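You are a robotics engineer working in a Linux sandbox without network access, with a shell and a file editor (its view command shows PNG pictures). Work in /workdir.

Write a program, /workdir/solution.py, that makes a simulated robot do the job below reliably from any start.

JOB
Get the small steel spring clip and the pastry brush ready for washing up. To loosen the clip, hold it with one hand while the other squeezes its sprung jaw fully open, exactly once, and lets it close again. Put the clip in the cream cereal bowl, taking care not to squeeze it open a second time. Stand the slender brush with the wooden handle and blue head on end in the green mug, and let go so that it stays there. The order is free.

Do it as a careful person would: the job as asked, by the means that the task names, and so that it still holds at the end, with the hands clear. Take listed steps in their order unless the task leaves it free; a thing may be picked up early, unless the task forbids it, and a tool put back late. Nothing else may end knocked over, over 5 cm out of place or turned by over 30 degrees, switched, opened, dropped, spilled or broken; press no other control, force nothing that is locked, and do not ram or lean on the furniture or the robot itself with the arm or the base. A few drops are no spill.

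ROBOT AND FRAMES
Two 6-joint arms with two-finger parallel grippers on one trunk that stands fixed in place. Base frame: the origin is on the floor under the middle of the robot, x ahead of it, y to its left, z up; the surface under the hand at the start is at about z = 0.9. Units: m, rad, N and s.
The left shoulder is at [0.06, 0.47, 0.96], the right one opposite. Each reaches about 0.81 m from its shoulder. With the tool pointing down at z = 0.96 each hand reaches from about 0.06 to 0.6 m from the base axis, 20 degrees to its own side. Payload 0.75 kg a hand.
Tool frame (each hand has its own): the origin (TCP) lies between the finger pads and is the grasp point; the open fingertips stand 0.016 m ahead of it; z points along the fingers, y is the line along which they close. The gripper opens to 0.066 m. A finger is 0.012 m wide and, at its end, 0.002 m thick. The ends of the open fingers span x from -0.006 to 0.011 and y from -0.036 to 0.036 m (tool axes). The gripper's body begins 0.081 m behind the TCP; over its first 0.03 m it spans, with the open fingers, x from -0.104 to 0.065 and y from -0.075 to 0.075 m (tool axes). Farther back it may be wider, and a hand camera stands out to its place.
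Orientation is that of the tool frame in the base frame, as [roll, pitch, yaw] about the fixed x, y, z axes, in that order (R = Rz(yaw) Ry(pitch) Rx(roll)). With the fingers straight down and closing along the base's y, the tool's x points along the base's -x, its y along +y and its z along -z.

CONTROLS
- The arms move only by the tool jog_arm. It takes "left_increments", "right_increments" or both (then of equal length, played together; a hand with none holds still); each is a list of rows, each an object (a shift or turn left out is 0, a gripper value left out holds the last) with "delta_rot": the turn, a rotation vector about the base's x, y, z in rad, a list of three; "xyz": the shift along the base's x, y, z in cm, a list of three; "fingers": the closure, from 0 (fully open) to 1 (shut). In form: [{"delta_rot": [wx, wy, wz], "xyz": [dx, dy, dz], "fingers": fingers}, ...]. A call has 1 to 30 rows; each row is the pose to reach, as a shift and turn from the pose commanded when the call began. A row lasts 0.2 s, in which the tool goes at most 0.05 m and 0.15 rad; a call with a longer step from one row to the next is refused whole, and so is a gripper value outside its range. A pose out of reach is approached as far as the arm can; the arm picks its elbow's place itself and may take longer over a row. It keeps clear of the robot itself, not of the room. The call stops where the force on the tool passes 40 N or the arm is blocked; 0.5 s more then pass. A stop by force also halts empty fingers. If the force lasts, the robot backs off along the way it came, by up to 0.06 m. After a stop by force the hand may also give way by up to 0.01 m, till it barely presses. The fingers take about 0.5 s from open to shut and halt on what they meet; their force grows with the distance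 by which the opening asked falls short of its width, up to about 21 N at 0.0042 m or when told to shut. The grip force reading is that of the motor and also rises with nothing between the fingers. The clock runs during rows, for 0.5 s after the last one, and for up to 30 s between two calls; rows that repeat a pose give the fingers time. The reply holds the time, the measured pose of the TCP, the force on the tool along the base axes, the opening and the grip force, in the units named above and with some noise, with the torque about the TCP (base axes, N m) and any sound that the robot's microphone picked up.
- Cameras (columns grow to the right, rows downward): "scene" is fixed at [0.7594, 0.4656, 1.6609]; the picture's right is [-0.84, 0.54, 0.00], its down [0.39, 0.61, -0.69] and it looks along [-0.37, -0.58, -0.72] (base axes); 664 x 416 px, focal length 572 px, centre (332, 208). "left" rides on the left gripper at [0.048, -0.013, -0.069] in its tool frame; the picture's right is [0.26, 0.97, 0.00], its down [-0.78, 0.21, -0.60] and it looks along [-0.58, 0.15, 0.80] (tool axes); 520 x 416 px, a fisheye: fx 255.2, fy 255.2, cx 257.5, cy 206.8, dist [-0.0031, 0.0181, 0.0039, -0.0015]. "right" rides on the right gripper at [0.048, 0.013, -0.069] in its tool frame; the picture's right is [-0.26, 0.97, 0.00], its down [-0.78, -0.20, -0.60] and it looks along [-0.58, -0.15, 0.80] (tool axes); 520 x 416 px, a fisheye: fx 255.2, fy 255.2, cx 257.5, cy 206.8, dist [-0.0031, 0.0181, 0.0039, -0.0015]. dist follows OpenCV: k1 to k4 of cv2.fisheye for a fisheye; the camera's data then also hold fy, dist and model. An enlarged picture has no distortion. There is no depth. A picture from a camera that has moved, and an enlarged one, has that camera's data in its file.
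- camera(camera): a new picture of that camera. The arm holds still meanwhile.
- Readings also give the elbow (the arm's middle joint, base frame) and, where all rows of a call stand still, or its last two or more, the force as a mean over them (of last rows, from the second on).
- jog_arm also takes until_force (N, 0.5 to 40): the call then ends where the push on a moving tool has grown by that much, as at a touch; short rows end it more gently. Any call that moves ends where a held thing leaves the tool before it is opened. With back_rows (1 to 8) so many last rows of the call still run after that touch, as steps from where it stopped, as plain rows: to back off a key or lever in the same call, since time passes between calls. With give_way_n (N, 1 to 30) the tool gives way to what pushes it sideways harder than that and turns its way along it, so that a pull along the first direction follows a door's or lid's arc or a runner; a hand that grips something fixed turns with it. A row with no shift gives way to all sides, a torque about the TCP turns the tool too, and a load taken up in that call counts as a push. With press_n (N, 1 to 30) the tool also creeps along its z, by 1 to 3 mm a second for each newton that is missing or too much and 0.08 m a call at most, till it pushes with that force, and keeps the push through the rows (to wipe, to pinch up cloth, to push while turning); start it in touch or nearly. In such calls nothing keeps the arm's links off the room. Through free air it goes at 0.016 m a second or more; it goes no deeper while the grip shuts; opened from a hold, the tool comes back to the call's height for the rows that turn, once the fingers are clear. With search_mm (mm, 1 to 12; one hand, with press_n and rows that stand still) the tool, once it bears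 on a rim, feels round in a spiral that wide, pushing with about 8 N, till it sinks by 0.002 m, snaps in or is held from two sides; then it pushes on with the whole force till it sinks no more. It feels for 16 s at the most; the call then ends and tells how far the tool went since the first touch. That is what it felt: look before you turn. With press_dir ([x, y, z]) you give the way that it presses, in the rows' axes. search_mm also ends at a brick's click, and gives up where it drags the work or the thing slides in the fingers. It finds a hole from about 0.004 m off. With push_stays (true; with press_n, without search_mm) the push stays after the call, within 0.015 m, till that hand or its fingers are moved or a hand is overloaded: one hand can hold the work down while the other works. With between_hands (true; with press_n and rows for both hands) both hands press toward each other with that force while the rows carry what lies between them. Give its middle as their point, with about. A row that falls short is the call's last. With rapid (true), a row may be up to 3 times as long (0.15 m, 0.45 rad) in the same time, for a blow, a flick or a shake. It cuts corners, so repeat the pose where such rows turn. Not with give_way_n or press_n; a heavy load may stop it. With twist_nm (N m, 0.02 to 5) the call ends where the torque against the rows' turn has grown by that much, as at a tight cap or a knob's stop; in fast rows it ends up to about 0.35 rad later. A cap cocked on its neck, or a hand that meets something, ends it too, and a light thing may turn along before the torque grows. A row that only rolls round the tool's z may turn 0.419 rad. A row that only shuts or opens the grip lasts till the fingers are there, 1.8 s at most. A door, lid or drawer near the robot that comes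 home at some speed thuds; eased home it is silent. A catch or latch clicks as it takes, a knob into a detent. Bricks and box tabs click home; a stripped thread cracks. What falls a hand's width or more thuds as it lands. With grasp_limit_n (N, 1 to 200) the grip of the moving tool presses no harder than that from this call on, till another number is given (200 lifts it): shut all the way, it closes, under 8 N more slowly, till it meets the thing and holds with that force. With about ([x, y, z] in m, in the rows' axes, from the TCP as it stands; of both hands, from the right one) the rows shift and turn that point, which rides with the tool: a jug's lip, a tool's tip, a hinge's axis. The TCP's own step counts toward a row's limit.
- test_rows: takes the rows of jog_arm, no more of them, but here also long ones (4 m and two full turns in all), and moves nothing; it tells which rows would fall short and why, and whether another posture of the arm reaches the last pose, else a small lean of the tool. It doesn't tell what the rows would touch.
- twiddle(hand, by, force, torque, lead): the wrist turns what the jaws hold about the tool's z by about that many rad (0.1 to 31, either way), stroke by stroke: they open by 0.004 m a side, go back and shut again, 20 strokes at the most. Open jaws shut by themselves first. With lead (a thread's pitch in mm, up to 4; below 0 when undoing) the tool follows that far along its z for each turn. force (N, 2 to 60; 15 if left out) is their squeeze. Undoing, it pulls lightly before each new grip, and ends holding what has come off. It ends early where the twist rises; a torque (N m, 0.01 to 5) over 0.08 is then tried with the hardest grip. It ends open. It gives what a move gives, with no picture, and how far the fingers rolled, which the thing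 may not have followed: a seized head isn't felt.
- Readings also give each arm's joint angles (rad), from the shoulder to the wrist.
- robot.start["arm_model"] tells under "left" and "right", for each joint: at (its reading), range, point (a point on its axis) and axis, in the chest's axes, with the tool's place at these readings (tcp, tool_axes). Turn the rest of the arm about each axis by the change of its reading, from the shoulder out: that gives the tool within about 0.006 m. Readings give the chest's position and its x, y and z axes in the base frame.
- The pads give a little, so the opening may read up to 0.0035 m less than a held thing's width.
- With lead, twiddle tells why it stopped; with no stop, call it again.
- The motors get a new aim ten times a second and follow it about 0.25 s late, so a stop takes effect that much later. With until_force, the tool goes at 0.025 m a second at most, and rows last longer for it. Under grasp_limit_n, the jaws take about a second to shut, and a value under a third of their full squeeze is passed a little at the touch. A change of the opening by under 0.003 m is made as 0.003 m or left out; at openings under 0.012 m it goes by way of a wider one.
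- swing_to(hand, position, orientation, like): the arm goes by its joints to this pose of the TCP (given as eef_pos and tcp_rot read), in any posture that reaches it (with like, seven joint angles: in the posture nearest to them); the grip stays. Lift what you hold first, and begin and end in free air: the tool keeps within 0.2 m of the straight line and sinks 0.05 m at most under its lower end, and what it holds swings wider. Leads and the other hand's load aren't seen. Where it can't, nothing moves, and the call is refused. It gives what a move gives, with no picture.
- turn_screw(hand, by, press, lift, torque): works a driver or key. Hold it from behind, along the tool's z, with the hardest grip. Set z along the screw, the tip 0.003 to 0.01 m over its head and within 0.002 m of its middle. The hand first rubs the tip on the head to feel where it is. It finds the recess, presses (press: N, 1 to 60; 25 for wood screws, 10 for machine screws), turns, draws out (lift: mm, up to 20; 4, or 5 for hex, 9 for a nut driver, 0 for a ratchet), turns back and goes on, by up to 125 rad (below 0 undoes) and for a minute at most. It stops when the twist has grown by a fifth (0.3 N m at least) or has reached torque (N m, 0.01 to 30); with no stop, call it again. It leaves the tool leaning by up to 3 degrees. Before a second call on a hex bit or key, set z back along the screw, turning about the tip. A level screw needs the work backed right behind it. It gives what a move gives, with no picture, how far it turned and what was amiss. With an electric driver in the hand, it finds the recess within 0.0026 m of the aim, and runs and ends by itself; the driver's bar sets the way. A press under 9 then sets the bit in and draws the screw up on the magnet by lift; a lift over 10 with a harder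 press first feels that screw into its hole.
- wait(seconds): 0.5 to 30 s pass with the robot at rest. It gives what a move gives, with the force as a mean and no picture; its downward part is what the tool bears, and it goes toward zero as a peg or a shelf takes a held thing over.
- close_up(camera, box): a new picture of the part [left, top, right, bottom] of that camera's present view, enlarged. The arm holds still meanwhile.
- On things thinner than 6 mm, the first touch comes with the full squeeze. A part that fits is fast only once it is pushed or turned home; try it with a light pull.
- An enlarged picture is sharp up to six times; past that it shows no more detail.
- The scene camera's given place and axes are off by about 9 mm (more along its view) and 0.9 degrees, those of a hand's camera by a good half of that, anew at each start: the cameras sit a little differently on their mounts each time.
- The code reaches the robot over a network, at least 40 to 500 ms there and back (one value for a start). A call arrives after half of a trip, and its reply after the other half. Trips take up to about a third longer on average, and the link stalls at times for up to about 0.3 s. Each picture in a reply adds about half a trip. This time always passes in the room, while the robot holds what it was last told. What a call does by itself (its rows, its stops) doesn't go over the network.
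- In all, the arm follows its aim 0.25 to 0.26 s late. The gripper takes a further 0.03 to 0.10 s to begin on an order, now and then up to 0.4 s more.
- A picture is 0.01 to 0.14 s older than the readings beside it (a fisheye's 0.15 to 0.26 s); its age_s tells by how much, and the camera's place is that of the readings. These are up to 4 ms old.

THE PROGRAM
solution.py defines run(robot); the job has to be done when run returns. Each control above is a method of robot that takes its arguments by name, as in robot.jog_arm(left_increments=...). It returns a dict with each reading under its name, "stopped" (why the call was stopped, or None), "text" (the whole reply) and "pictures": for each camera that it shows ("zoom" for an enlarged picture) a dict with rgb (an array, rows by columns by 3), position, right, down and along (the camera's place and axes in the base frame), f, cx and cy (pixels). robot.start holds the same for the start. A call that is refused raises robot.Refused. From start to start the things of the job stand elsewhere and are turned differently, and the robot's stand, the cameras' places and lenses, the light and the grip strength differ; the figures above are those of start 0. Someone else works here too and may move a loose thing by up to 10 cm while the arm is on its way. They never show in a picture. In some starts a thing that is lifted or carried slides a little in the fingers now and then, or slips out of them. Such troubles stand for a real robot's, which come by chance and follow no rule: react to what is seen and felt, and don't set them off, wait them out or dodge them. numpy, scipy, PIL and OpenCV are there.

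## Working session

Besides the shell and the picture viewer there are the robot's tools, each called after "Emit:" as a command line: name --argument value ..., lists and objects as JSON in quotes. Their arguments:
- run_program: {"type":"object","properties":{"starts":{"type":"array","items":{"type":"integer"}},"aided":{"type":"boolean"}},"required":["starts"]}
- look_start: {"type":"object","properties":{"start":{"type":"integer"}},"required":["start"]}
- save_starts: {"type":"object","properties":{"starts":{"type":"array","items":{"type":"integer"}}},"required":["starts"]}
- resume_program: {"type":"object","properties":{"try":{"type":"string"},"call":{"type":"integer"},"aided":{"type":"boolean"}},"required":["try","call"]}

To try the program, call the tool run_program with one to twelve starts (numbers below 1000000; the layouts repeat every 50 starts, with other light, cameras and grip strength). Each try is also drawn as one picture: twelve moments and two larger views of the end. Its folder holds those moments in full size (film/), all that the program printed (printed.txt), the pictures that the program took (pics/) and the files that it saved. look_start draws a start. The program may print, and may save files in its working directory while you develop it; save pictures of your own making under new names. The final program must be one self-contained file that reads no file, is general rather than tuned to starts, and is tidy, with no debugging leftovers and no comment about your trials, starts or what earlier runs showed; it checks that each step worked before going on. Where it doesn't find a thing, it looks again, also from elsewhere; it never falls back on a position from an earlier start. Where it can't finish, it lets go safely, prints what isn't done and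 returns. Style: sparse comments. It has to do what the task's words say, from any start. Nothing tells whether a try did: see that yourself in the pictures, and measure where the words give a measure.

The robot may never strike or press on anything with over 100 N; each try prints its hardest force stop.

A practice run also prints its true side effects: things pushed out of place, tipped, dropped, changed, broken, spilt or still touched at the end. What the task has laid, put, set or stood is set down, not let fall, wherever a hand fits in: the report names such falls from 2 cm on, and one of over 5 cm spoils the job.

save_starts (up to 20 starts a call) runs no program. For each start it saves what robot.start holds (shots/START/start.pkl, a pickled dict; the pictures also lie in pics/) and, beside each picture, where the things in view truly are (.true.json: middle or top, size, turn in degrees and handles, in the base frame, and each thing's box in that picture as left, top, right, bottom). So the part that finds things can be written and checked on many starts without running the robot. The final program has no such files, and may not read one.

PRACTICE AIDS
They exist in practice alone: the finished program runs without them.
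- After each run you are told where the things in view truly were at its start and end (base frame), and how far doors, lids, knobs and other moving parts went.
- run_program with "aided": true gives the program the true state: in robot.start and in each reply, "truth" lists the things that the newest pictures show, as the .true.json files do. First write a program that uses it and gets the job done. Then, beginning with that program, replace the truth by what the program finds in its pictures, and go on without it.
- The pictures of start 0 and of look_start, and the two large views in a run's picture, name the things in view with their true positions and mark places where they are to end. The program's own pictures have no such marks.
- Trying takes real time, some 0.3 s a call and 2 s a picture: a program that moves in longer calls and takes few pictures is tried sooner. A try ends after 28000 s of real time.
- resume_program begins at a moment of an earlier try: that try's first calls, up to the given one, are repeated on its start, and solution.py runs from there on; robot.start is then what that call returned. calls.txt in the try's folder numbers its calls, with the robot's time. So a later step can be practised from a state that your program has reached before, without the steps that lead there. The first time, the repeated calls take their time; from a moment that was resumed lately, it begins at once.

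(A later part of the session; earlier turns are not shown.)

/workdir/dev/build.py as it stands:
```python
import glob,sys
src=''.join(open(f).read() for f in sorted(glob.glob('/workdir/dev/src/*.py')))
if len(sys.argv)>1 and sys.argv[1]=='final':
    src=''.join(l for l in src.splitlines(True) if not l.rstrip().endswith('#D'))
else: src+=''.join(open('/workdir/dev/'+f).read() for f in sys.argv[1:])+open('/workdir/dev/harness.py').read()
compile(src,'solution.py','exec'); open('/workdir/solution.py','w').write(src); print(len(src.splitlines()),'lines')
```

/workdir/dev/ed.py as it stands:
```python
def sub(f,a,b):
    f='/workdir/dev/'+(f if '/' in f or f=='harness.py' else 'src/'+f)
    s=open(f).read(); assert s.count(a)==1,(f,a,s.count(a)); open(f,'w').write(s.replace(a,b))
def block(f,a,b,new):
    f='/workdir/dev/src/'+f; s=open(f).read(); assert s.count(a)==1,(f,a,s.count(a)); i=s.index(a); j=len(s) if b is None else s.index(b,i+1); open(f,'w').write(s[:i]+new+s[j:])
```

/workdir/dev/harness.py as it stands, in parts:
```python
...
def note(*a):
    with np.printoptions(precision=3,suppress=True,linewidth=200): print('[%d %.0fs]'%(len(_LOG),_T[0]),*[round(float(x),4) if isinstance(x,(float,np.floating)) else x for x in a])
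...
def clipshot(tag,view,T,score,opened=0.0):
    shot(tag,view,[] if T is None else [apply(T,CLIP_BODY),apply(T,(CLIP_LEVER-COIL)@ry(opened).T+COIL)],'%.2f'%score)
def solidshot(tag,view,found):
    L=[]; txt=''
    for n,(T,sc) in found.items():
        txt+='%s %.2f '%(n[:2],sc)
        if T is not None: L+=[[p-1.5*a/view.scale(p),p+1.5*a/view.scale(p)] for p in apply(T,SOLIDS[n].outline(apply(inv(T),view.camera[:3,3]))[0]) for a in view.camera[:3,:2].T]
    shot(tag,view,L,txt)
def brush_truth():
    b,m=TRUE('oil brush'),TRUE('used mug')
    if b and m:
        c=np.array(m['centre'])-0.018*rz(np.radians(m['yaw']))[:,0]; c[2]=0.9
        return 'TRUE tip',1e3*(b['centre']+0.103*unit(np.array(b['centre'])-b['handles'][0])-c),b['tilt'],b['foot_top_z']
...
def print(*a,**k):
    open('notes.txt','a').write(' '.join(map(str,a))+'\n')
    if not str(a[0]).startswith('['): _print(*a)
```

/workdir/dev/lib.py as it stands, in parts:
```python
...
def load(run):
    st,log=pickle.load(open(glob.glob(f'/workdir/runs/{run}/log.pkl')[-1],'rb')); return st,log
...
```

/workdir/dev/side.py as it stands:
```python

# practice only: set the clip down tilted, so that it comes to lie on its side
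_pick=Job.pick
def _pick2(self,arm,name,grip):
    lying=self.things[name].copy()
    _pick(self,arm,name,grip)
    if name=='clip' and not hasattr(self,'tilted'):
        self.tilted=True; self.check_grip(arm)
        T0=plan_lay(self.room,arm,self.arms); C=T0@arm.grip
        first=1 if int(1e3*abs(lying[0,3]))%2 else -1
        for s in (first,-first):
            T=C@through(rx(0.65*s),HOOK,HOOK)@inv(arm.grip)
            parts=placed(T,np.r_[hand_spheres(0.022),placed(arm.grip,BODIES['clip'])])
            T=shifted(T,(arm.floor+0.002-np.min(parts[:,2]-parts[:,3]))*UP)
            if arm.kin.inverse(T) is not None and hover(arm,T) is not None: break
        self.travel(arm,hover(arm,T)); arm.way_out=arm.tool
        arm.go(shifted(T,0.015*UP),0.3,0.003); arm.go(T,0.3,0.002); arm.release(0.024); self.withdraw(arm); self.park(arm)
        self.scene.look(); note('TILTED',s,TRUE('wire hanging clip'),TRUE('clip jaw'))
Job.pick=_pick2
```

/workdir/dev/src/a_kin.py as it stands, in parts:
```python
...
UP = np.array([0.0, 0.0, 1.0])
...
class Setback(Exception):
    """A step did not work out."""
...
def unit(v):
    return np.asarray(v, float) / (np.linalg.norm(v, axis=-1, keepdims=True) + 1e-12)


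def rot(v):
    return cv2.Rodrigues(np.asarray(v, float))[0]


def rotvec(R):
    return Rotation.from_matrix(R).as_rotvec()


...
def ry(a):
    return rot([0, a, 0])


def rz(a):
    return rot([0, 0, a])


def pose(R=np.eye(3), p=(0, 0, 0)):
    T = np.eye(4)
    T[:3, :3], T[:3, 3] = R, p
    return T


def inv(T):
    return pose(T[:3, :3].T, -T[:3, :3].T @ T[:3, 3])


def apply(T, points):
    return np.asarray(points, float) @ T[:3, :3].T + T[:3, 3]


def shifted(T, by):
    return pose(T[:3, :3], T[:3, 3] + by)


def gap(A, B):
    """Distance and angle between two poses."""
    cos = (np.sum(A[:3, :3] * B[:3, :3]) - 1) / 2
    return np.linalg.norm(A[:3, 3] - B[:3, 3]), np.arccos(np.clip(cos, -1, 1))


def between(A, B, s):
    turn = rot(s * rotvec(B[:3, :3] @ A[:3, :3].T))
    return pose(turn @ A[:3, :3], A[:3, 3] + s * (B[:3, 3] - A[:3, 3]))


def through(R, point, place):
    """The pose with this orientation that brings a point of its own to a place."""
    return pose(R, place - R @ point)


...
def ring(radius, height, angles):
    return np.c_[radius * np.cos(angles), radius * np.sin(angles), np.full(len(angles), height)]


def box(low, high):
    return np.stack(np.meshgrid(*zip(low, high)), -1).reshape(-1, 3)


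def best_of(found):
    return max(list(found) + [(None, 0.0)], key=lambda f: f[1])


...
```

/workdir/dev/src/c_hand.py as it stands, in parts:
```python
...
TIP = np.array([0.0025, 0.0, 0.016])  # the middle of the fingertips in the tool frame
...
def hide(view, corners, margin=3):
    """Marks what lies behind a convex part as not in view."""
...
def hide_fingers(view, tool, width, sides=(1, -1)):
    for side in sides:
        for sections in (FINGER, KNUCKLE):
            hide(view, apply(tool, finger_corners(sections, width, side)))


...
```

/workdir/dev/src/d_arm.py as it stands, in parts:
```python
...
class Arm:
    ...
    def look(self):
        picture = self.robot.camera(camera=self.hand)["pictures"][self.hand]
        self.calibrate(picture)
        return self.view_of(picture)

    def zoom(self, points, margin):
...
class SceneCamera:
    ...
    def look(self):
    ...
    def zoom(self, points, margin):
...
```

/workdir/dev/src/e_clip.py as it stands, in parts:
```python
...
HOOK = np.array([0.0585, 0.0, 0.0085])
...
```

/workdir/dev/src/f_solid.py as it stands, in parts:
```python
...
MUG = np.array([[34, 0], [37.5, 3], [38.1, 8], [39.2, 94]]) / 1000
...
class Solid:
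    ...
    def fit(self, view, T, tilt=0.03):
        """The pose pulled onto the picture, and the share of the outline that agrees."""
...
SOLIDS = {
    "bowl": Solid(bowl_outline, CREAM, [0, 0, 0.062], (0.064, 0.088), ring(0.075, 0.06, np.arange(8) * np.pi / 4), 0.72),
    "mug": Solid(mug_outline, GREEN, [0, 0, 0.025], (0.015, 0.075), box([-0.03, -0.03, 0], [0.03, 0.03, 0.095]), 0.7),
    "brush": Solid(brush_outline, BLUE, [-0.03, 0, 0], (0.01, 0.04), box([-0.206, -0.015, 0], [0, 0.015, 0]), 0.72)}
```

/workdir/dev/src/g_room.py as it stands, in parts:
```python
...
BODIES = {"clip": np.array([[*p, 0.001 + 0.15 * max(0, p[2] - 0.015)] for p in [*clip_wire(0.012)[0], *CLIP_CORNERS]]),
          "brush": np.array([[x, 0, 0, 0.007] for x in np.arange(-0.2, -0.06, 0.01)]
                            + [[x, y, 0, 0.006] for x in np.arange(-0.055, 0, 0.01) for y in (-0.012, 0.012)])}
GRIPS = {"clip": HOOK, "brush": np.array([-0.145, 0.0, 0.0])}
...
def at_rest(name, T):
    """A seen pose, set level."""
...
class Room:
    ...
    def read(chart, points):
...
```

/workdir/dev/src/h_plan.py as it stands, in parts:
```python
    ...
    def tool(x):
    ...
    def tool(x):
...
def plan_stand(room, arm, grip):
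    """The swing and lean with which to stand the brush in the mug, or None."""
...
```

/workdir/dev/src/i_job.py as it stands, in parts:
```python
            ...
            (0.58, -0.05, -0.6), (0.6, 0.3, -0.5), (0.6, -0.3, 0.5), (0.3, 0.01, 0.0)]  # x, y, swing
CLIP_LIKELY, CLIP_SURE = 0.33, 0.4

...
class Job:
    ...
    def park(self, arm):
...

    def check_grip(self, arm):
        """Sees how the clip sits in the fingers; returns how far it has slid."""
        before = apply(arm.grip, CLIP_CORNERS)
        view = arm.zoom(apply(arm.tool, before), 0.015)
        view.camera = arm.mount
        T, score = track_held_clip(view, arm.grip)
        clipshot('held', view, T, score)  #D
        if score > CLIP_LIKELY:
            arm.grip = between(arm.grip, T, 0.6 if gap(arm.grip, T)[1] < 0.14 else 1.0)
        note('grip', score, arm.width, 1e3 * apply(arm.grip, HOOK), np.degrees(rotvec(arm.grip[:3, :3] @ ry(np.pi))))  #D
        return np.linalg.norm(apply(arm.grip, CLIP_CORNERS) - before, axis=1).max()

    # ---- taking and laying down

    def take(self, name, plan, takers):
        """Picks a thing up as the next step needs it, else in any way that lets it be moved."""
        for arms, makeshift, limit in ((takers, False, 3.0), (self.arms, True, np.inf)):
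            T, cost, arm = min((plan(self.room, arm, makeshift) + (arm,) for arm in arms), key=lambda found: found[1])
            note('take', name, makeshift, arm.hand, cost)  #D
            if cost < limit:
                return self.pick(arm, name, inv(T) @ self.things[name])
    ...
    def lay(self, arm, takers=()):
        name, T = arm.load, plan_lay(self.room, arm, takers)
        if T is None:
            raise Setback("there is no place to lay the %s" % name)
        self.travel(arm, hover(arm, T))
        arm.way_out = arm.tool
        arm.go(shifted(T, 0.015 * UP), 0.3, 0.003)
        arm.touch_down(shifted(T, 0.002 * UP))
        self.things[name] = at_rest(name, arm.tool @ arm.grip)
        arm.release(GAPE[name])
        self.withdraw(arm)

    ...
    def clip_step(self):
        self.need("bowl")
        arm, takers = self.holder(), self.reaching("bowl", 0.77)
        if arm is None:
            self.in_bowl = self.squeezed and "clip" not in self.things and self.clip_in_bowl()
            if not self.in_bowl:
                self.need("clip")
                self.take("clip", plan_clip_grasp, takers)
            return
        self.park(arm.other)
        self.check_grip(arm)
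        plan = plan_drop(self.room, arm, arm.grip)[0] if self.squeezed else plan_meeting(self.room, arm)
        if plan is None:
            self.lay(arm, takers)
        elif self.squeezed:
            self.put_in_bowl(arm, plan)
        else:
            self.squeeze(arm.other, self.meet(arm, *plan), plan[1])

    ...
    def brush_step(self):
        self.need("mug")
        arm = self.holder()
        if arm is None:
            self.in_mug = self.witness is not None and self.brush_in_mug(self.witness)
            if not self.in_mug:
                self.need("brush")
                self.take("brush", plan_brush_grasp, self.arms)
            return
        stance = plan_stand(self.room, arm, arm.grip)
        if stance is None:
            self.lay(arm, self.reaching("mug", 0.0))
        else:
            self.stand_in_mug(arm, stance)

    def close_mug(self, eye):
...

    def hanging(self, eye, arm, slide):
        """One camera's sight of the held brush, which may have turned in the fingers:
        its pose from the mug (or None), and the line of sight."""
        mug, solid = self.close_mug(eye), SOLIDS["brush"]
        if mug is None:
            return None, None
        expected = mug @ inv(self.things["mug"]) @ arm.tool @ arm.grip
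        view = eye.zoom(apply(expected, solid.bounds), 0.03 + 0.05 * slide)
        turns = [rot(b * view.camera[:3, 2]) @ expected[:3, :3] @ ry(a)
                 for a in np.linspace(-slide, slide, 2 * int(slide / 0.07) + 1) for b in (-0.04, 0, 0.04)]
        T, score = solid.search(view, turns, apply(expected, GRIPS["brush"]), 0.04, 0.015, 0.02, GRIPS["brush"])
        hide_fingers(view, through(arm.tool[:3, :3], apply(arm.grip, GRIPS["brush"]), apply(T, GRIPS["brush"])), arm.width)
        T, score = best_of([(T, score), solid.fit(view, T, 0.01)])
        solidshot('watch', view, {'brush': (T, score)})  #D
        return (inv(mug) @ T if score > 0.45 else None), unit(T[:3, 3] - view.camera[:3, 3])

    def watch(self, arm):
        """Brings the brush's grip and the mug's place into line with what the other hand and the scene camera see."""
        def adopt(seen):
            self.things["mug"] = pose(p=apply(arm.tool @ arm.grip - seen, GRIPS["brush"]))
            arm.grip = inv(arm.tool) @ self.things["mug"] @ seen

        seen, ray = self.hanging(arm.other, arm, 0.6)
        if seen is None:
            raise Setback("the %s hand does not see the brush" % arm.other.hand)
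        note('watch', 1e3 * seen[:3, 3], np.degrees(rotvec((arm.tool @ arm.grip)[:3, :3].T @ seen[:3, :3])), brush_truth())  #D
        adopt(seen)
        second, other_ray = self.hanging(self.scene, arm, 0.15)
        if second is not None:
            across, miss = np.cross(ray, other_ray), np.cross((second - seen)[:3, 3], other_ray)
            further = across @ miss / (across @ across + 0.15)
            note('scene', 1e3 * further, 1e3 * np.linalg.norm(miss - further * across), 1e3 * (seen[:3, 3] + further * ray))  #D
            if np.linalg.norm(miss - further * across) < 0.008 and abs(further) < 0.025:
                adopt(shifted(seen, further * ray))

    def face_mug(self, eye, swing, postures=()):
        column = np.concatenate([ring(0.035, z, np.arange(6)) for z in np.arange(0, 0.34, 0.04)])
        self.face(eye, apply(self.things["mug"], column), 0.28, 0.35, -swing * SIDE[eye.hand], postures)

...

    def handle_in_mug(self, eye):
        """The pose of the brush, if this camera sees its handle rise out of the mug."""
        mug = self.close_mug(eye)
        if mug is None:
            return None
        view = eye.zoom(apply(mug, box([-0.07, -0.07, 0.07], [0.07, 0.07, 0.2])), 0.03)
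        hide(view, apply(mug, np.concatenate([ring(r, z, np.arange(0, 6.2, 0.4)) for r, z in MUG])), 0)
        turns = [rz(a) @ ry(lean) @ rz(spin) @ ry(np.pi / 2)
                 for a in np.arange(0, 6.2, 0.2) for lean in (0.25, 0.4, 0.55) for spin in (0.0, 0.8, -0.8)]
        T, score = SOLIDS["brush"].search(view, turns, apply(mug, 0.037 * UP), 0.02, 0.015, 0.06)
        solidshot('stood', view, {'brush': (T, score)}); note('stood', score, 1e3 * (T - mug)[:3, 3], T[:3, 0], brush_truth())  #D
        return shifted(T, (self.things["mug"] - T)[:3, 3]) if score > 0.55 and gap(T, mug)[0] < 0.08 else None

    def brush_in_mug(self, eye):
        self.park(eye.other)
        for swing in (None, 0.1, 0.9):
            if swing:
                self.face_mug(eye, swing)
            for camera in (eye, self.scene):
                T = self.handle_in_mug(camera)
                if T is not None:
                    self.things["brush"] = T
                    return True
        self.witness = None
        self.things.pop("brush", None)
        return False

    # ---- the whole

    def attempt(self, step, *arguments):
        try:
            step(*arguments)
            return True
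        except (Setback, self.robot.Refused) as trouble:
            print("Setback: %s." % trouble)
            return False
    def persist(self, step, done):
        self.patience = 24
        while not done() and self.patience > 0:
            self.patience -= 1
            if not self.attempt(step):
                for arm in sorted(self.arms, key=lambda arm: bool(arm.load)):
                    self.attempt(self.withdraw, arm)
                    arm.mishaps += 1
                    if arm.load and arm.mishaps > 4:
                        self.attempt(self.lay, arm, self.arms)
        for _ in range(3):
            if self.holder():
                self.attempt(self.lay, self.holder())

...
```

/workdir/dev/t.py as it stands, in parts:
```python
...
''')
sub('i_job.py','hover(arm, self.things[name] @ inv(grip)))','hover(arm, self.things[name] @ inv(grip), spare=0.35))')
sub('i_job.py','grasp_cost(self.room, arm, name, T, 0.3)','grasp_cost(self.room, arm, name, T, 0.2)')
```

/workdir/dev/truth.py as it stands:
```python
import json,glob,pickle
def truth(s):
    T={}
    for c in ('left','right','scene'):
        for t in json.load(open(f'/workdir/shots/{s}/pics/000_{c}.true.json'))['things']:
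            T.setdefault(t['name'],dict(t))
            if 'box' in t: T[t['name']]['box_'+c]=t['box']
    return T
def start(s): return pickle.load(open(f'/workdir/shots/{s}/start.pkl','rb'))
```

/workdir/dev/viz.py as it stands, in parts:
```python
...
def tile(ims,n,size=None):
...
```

View /workdir/dev/v1.png

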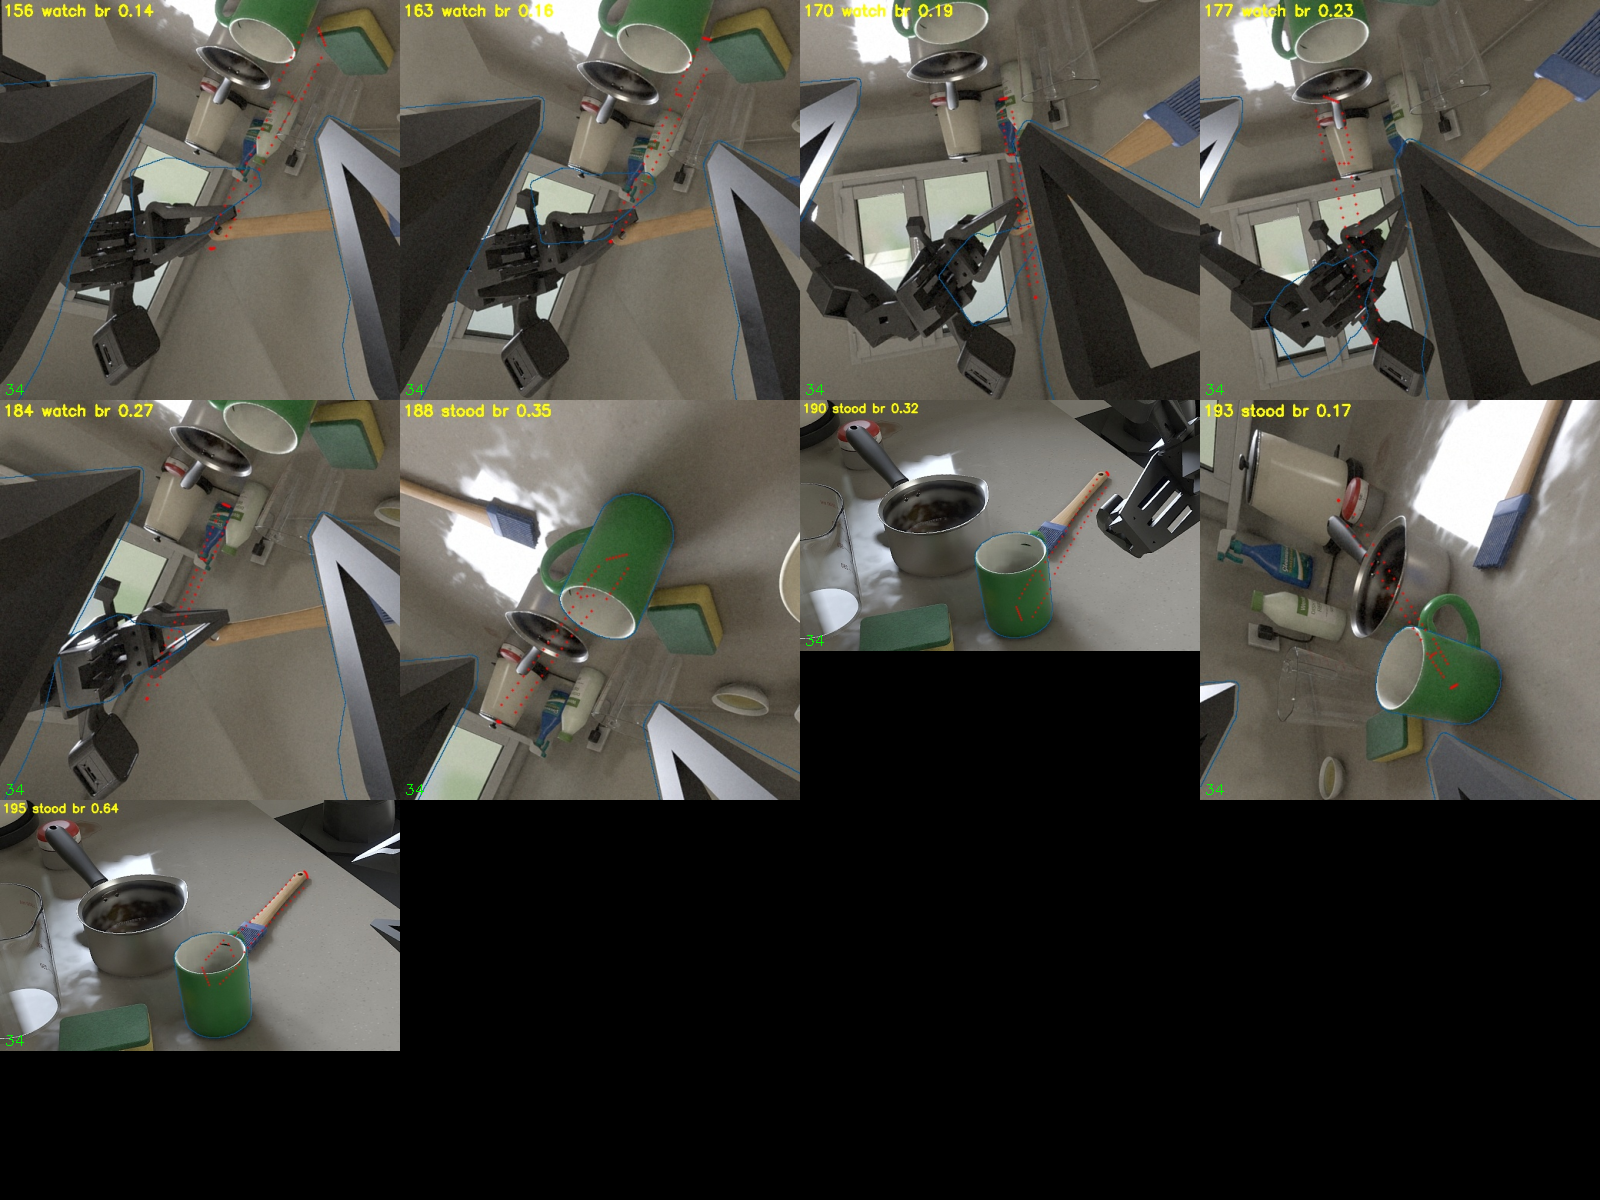

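View /workdir/dev/v.png

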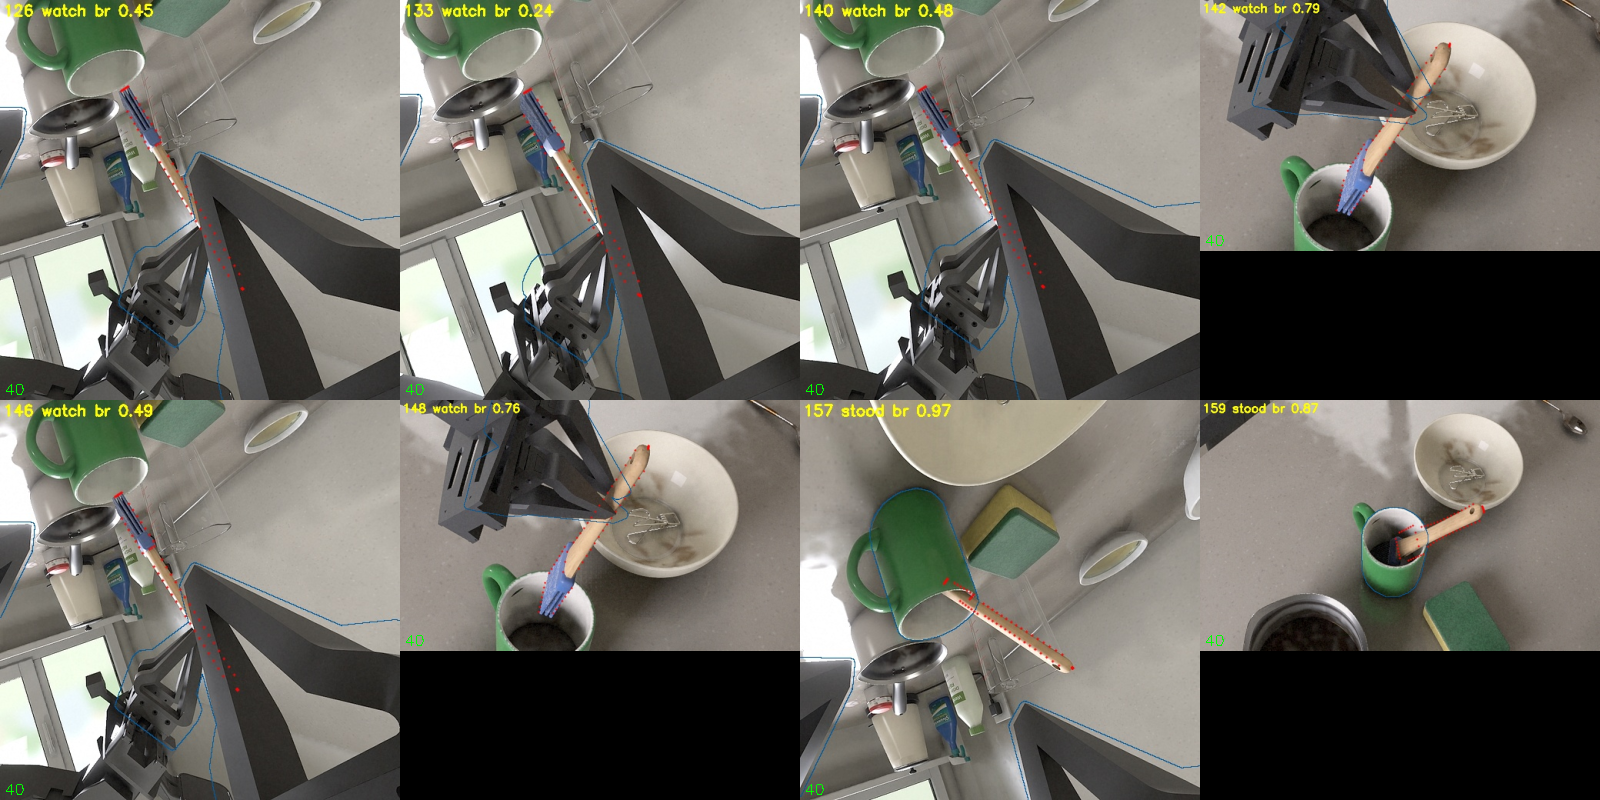

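```bash
cd /workdir/dev && python - <<'EOF'
import glob,re,pickle
from lib import *
st,log=load('016_start34'); print([(n,list(r.get('pictures',{}))) for n,k,r in log[148:154]])
H=[];W=[]
for d in sorted(glob.glob('/workdir/runs/01[1-6]_*')):
    t=open(d+'/notes.txt').read()
    m=re.findall(r'\] stood (\S+) \[(.*?)\]',t)
    if m: H.append((round(float(m[0][0]),2),int(np.linalg.norm(np.array(m[0][1].split(),float)))))
print(sorted(H))
EOF
grep -c "does not see the brush" /workdir/runs/01*/printed.txt | grep -v ":0"; grep -h "] watch" /workdir/runs/01[2-6]*/notes.txt | sed 's/.*\] \[\(.*\)\] (.TRUE.*/\1/' | awk '{print int($2)}' | sort -n | uniq -c | tr '\n' ';'
```

```text
[('jog_arm', []), ('jog_arm', []), ('jog_arm', []), ('jog_arm', []), ('camera', ['left']), ('camera', ['left'])]
[(0.21, 60), (0.24, 87), (0.35, 28), (0.39, 37), (0.54, 36), (0.62, 44), (0.64, 15), (0.65, 24), (0.67, 55), (0.68, 74), (0.7, 32), (0.7, 54), (0.71, 38), (0.72, 26), (0.75, 25), (0.76, 37), (0.78, 15), (0.84, 29), (0.86, 14), (0.86, 37), (0.87, 44), (0.88, 55), (0.88, 61), (0.89, 35), (0.9, 24), (0.9, 30), (0.91, 44), (0.92, 20), (0.93, 33), (0.93, 45), (0.94, 22), (0.94, 25), (0.95, 17), (0.95, 20), (0.95, 24), (0.95, 44), (0.95, 60), (0.96, 43), (0.96, 49), (0.96, 53), (0.97, 115)]
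/workdir/runs/012_start15/printed.txt:1
/workdir/runs/013_start14/printed.txt:1
/workdir/runs/013_start32/printed.txt:1
/workdir/runs/014_start17/printed.txt:1
/workdir/runs/016_start34/printed.txt:5
/workdir/runs/016_start40/printed.txt:2
      1 -4;      2 -3;      1 -2;      8 -1;     52 0;      6 1;      6 2;      1 3;      4 4;      4 6;      1 11;
```

```bash
cd /workdir/dev && python - <<'EOF'
import glob,re,cv2
from viz import tile
ims=[]
def add(f):
    im=cv2.imread(f); s=320/max(im.shape[:2]); im=cv2.resize(im,None,fx=s,fy=s,interpolation=cv2.INTER_AREA); cv2.putText(im,f.split('/')[-2],(4,im.shape[0]-6),0,0.5,(0,255,0),1); ims.append(im)
for d in sorted(glob.glob('/workdir/runs/01[1-6]_*')):
    if '016_start34' in d: continue
    t=open(d+'/notes.txt').read()
    m=re.findall(r'\] stood (\S+) \[(.*?)\]',t)
    if m and float(m[0][0])<0.66:
        for f in sorted(glob.glob(d+'/dbg*stood.jpg'))[:2]: add(f)
    if 'does not see the brush' in t and '016' not in d:
        for f in sorted(glob.glob(d+'/dbg*watch.jpg'))[:2]: add(f)
cv2.imwrite('v.png',tile(ims,5))
EOF
```

```text
(no output)
```

View /workdir/dev/v.png

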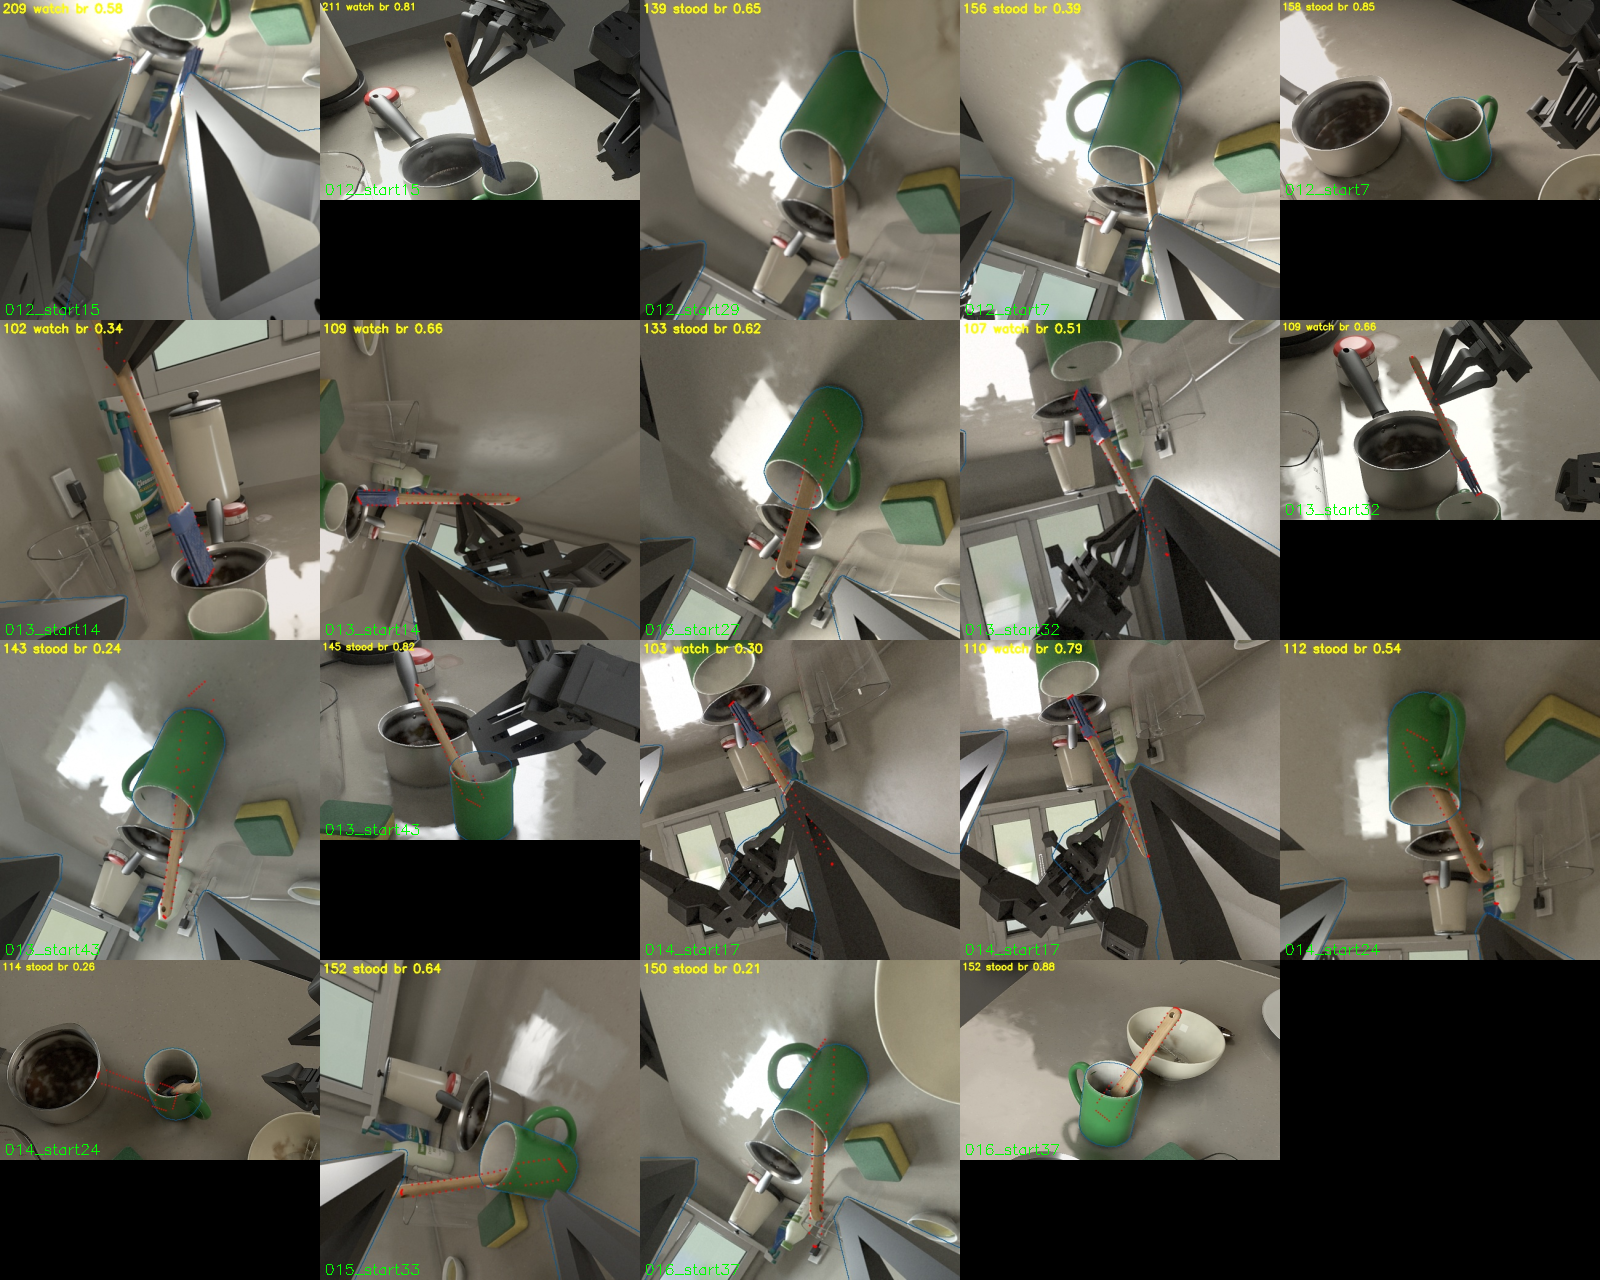

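```bash
cd /workdir/dev && cat > /tmp/e1.py <<'EOF'
from ed import *
open('src/f_solid.py','a').write('''

def track_held_brush(view, grip):
    """The brush between the pads, where it may have swung and slid: its pose in the tool frame, score."""
    def search(slide):
        T, score = SOLIDS["brush"].search(view, turns, apply(grip, pinched), 0, 0.003, 0.01, pinched + [slide, 0, 0])
        return T, score - 10 * np.linalg.norm(apply(inv(T) @ grip, pinched)[1:])

    pinched = apply(inv(grip), TIP / 2) * [1, 0, 0]
    turns = [ry(swing) @ grip[:3, :3] @ rz(yaw) for swing in np.linspace(-1.2, 1.2, 61) for yaw in (-0.04, 0, 0.04)]
    return best_of(map(search, np.linspace(-0.048, 0.018, 12)))
''')
block('i_job.py','    def check_grip(','    # ---- taking and laying','''    def check_grip(self, arm):
        """Sees how the load sits in the fingers; returns how far it has slid."""
        body, before = BODIES[arm.load][:, :3], arm.grip
        view = arm.zoom(apply(arm.tool @ before, body), 0.015) if arm.load == "clip" else arm.look()
        view.camera = arm.mount
        track, least = (track_held_clip, CLIP_LIKELY) if arm.load == "clip" else (track_held_brush, 0.45)
        T, score = track(view, before)
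        clipshot('held', view, T, score) if arm.load == 'clip' else solidshot('hbrush', view, {'brush': (T, score)})  #D
        if score > least:
            arm.grip = between(before, T, 0.6 if gap(before, T)[1] < 0.14 else 1.0)
        note('grip', score, arm.width, 1e3 * apply(arm.grip, HOOK), np.degrees(rotvec(arm.grip[:3, :3] @ ry(np.pi)))) if arm.load == 'clip' else note('bgrip', score, T is not None and (1e3 * apply(T - before, GRIPS['brush']), np.degrees(rotvec(T[:3, :3] @ before[:3, :3].T)))); note('name', "'name'", before[:3].round(5).tolist())  #D
        return np.linalg.norm(apply(arm.grip - before, body), axis=1).max()

''')
sub('i_job.py','''        stance = plan_stand(self.room, arm, arm.grip)
''','''        self.check_grip(arm)
        stance = plan_stand(self.room, arm, arm.grip)
''')
block('i_job.py','    def hanging(','    def face_mug(','''    def hanging(self, eye, arm, slide):
        """One camera's sight of the held brush, which may have turned in the fingers:
        its pose from the mug, the line of sight and the score."""
        mug, solid = self.close_mug(eye), SOLIDS["brush"]
        if mug is None:
            return None, None, 0.0
        expected = mug @ inv(self.things["mug"]) @ arm.tool @ arm.grip
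        view = eye.zoom(apply(expected, solid.bounds), 0.03 + 0.05 * slide)
        turns = [rot(b * view.camera[:3, 2]) @ expected[:3, :3] @ ry(a)
                 for a in np.linspace(-slide, slide, 2 * int(slide / 0.07) + 1) for b in (-0.04, 0, 0.04)]
        T, score = solid.search(view, turns, apply(expected, GRIPS["brush"]), 0.04, 0.015, 0.02, GRIPS["brush"])
        hide_fingers(view, through(arm.tool[:3, :3], apply(arm.grip, GRIPS["brush"]), apply(T, GRIPS["brush"])), arm.width)
        T, score = best_of([(T, score), solid.fit(view, T, 0.01)])
        solidshot('watch', view, {'brush': (T, score)})  #D
        return inv(mug) @ T, unit(T[:3, 3] - view.camera[:3, 3]), score

    def watch(self, arm):
        """Brings the brush's grip and the mug's place into line with what the other hand and the scene camera see."""
        def adopt(seen):
            self.things["mug"] = pose(p=apply(arm.tool @ arm.grip - seen, GRIPS["brush"]))
            arm.grip = inv(arm.tool) @ self.things["mug"] @ seen

        before, (seen, ray, score) = (self.things["mug"], arm.grip), self.hanging(arm.other, arm, 0.6)
        if score > 0.25:
            note('watch', 1e3 * seen[:3, 3], np.degrees(rotvec((arm.tool @ arm.grip)[:3, :3].T @ seen[:3, :3])), brush_truth())  #D
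            adopt(seen)
            second, other_ray, other_score = self.hanging(self.scene, arm, 0.15)
            if other_score > BRUSH_LIKELY:
                across, miss = np.cross(ray, other_ray), np.cross((second - seen)[:3, 3], other_ray)
                further = across @ miss / (across @ across + 0.15)
                note('scene', 1e3 * further, 1e3 * np.linalg.norm(miss - further * across), 1e3 * (seen[:3, 3] + further * ray))  #D
                if np.linalg.norm(miss - further * across) < 0.008 and abs(further) < 0.025:
                    return adopt(shifted(seen, further * ray))
        if score < BRUSH_LIKELY:
            self.things["mug"], arm.grip = before
            raise Setback("the %s hand does not see the brush" % arm.other.hand)

''')
sub('i_job.py','CLIP_LIKELY, CLIP_SURE = 0.33, 0.4','CLIP_LIKELY, CLIP_SURE, BRUSH_LIKELY = 0.33, 0.4, 0.45  # match scores')
sub('i_job.py','(track_held_brush, 0.45)','(track_held_brush, BRUSH_LIKELY)')
block('i_job.py','    def handle_in_mug(','    # ---- the whole','''    def handle_in_mug(self, eye):
        """The pose of the brush, if this camera sees its handle rise out of the mug."""
        mug = self.close_mug(eye)
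        if mug is None:
            return None
        view = eye.zoom(apply(mug, box([-0.07, -0.07, 0.07], [0.07, 0.07, 0.2])), 0.03)
        hide(view, apply(mug, np.concatenate([ring(r, z, np.arange(0, 6.2, 0.4)) for r, z in ((0.055, -0.05), MUG[-1])])), 0)
        turns = [rz(a) @ ry(lean) @ rz(spin) @ ry(np.pi / 2)
                 for a in np.arange(0, 6.2, 0.2) for lean in (0.25, 0.4, 0.55) for spin in (0.0, 0.8, -0.8)]
        T, score = SOLIDS["brush"].search(view, turns, apply(mug, 0.037 * UP), 0.02, 0.015, 0.06)
        solidshot('stood', view, {'brush': (T, score)}); note('stood', score, 1e3 * (T - mug)[:3, 3], T[:3, 0], brush_truth())  #D
        return shifted(T, (self.things["mug"] - T)[:3, 3]) if score > 0.55 and gap(T, mug)[0] < 0.12 else None

    def brush_in_mug(self, eye):
        """Takes two sightings, since from one side a brush behind the mug can look the same."""
        self.park(eye.other)
        seen = [self.handle_in_mug(self.scene)]
        for swing in (None, 0.1, 0.9, 0.45):
            if swing:
                self.face_mug(eye, swing)
            seen = [T for T in seen + [self.handle_in_mug(eye)] if T is not None]
            if seen:
                self.things["brush"] = seen[-1]
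            if len(seen) > 1:
                return True
        self.witness = None
        self.things.pop("brush", None)
        return False

''')
sub('i_job.py','''        self.things[name] = at_rest(name, arm.tool @ arm.grip)
''','''        self.things[name], self.witness = at_rest(name, arm.tool @ arm.grip), None
''')
sub('i_job.py','''                    if arm.load and arm.mishaps > 4:
''','''                    if arm.load and arm.mishaps > 4:
                        self.attempt(self.check_grip, arm)
''')
EOF
PYTHONPATH=. python /tmp/e1.py; python build.py side.py
```

```text
1920 lines
```

Emit:
run_program --starts '[34,41,44,45]' --aided true

```text
start 34: the program ran to its end; ended at 1101 s after 520 calls; force stops 1, the hardest at 40 N; side effects: clip on the floor; clip was dropped, not set down; wire hanging clip was let fall 6 cm into its place; picture: runs/017_start34/film.png
truly, at the start (base frame, m): wire hanging clip middle [0.443, 0.115, 0.906], turned -117.0 degrees; clip jaw middle [0.421, 0.126, 0.925], turned to -20.0 degrees (shut -20.0, open 24.0); used cereal bowl middle [0.619, 0.102, 0.934], turned 33.0 degrees; oil brush middle [0.317, 0.002, 0.906], turned 126.0 degrees; mug top [0.54, -0.09, 0.907], turned -143.0 degrees; used mug middle [0.526, -0.101, 0.947], turned -143.0 degrees; burnt milk pan middle [0.565, -0.35, 0.949], turned -82.0 degrees; used teaspoon middle [0.56, 0.26, 0.907], turned -10.0 degrees; cutlery unit drawer middle [0.498, 0.17, 0.777], slid to 0.0 (shut 0.0, open 0.565)
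truly, at the end (base frame, m): used cereal bowl middle [0.619, 0.102, 0.934], turned 33.0 degrees; oil brush middle [0.564, -0.071, 0.997], turned -141.0 degrees; mug top [0.54, -0.09, 0.907], turned -142.0 degrees; dial middle [0.565, -0.56, 0.948], turned to 0.0 degrees (shut 0.0, open 355.0); kitchen timer middle [0.565, -0.56, 0.917], turned -90.0 degrees; burnt milk pan middle [0.565, -0.35, 0.949], turned -82.0 degrees
truly, parts that move: clip jaw turns from -20 (shut) to 24 (open) degrees: -20 at the start, -20 to -20 on the way, -20 at the end; cutlery unit drawer slides from 0 (shut) to 565 (open) mm: 0 at the start, 0 to 0 on the way, 0 at the end; dial turns from 0 (shut) to 355 (open) degrees: 0 at the start, 0 to 0 on the way, 0 at the end; soap pump slides from 0 (shut) to 11 (open) mm: -0 at the start, -0 to -0 on the way, -0 at the end; kettle lid turns from 0 (shut) to 82 (open) degrees: -0 at the start, -0 to -0 on the way, -0 at the end
Setback: the clip lies otherwise than expected.
Setback: the clip has left the left hand.
Setback: the clip is not where it was.
Setback: the clip is nowhere to be seen.
Setback: the clip is nowhere to be seen.
Setback: the clip is not where it was.
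Setback: the clip lies otherwise than expected.
Setback: the clip lies otherwise than expected.
Setback: the clip is not where it was.
Setback: the clip is nowhere to be seen.
Setback: the brush lies otherwise than expected.
Setback: the brush is not where it was.
Not done: squeezing the clip, the clip in the bowl.

start 41: the program ran to its end; ended at 349 s after 162 calls; force stops 0; side effects: none; picture: runs/017_start41/film.png
truly, at the start (base frame, m): wire hanging clip middle [0.432, 0.257, 0.906], turned -167.0 degrees; clip jaw middle [0.426, 0.281, 0.925], turned to -20.0 degrees (shut -20.0, open 24.0); used cereal bowl middle [0.596, 0.129, 0.934], turned -87.0 degrees; oil brush middle [0.386, -0.137, 0.906], turned 67.0 degrees; mug top [0.565, -0.038, 0.907], turned 151.0 degrees; dial middle [0.615, -0.51, 0.948], turned to 0.0 degrees (shut 0.0, open 355.0); kitchen timer middle [0.615, -0.51, 0.917], turned -90.0 degrees; used mug middle [0.549, -0.029, 0.947], turned 151.0 degrees; used teaspoon middle [0.61, 0.31, 0.907], turned -10.0 degrees; burnt milk pan middle [0.615, -0.3, 0.949], turned -82.0 degrees
truly, at the end (base frame, m): wire hanging clip middle [0.59, 0.117, 0.924], turned -121.0 degrees; clip jaw middle [0.603, 0.143, 0.914], turned to -20.0 degrees (shut -20.0, open 24.0); used cereal bowl middle [0.596, 0.129, 0.934], turned -87.0 degrees; oil brush middle [0.597, -0.027, 1.005], turned -158.0 degrees; mug top [0.565, -0.038, 0.907], turned 151.0 degrees; dial middle [0.615, -0.51, 0.948], turned to 0.0 degrees (shut 0.0, open 355.0); kitchen timer middle [0.615, -0.51, 0.917], turned -90.0 degrees
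truly, parts that move: clip jaw turns from -20 (shut) to 24 (open) degrees: -20 at the start, -20 to 24 on the way, -20 at the end; dial turns from 0 (shut) to 355 (open) degrees: 0 at the start, 0 to 0 on the way, 0 at the end; cutlery unit drawer slides from 0 (shut) to 565 (open) mm: 0 at the start, 0 to 0 on the way, 0 at the end
Done.

start 44: the program ran to its end; ended at 351 s after 163 calls; force stops 0; side effects: none; picture: runs/017_start44/film.png
truly, at the start (base frame, m): wire hanging clip middle [0.532, 0.211, 0.906], turned 114.0 degrees; clip jaw middle [0.554, 0.222, 0.925], turned to -20.0 degrees (shut -20.0, open 24.0); used cereal bowl middle [0.718, 0.177, 0.934], turned 161.0 degrees; oil brush middle [0.372, -0.005, 0.906], turned 26.0 degrees; dial middle [0.615, -0.51, 0.948], turned to 0.0 degrees (shut 0.0, open 355.0); kitchen timer middle [0.615, -0.51, 0.917], turned -90.0 degrees; used mug middle [0.584, -0.066, 0.947], turned -84.0 degrees; used teaspoon middle [0.61, 0.31, 0.907], turned -10.0 degrees; burnt milk pan middle [0.615, -0.3, 0.949], turned -82.0 degrees
truly, at the end (base frame, m): wire hanging clip middle [0.722, 0.174, 0.941], turned 138.0 degrees; clip jaw middle [0.724, 0.171, 0.91], turned to -20.0 degrees (shut -20.0, open 24.0); used cereal bowl middle [0.718, 0.177, 0.934], turned 161.0 degrees; oil brush middle [0.596, -0.018, 1.009], turned -121.0 degrees; mug top [0.582, -0.048, 0.907], turned -84.0 degrees; dial middle [0.615, -0.51, 0.948], turned to 0.0 degrees (shut 0.0, open 355.0); kitchen timer middle [0.615, -0.51, 0.917], turned -90.0 degrees
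truly, parts that move: clip jaw turns from -20 (shut) to 24 (open) degrees: -20 at the start, -20 to 24 on the way, -20 at the end; dial turns from 0 (shut) to 355 (open) degrees: 0 at the start, 0 to 0 on the way, 0 at the end; cutlery unit drawer slides from 0 (shut) to 565 (open) mm: 0 at the start, 0 to 0 on the way, 0 at the end
Setback: the brush is not where it was.
Done.

start 45: the program ran to its end; ended at 426 s after 203 calls; force stops 1, the hardest at 40 N; side effects: none; picture: runs/017_start45/film.png
truly, at the start (base frame, m): wire hanging clip middle [0.513, 0.139, 0.906], turned 110.0 degrees; clip jaw middle [0.536, 0.148, 0.925], turned to -20.0 degrees (shut -20.0, open 24.0); used cereal bowl middle [0.683, 0.069, 0.934], turned 2.0 degrees; oil brush middle [0.263, -0.104, 0.906], turned -73.0 degrees; used mug middle [0.524, -0.153, 0.947], turned -131.0 degrees; burnt milk pan middle [0.565, -0.4, 0.949], turned -82.0 degrees
truly, at the end (base frame, m): wire hanging clip middle [0.695, 0.082, 0.923], turned 59.0 degrees; clip jaw middle [0.705, 0.053, 0.918], turned to -20.0 degrees (shut -20.0, open 24.0); used cereal bowl middle [0.688, 0.076, 0.934], turned 17.0 degrees; oil brush middle [0.565, -0.121, 1.007], turned -148.0 degrees; mug top [0.536, -0.139, 0.907], turned -131.0 degrees; burnt milk pan middle [0.565, -0.4, 0.949], turned -82.0 degrees; dial middle [0.565, -0.61, 0.948], turned to 0.0 degrees (shut 0.0, open 355.0); kitchen timer middle [0.565, -0.61, 0.917], turned -90.0 degrees
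truly, parts that move: clip jaw turns from -20 (shut) to 24 (open) degrees: -20 at the start, -20 to 24 on the way, -20 at the end; dial turns from 0 (shut) to 355 (open) degrees: 0 at the start, 0 to 0 on the way, 0 at the end; cutlery unit drawer slides from 0 (shut) to 565 (open) mm: 0 at the start, 0 to 0 on the way, 0 at the end; soap pump slides from 0 (shut) to 11 (open) mm: -0 at the start, -0 to -0 on the way, -0 at the end
Setback: the fingers missed the clip.
Setback: the clip is not where it was.
Setback: the left arm was stopped: stopped in row 4 (left hand): the force on the tool passed its limit at 40 N (the readings are from after the stop); the commanded pose is now the measured one.
Done.
```

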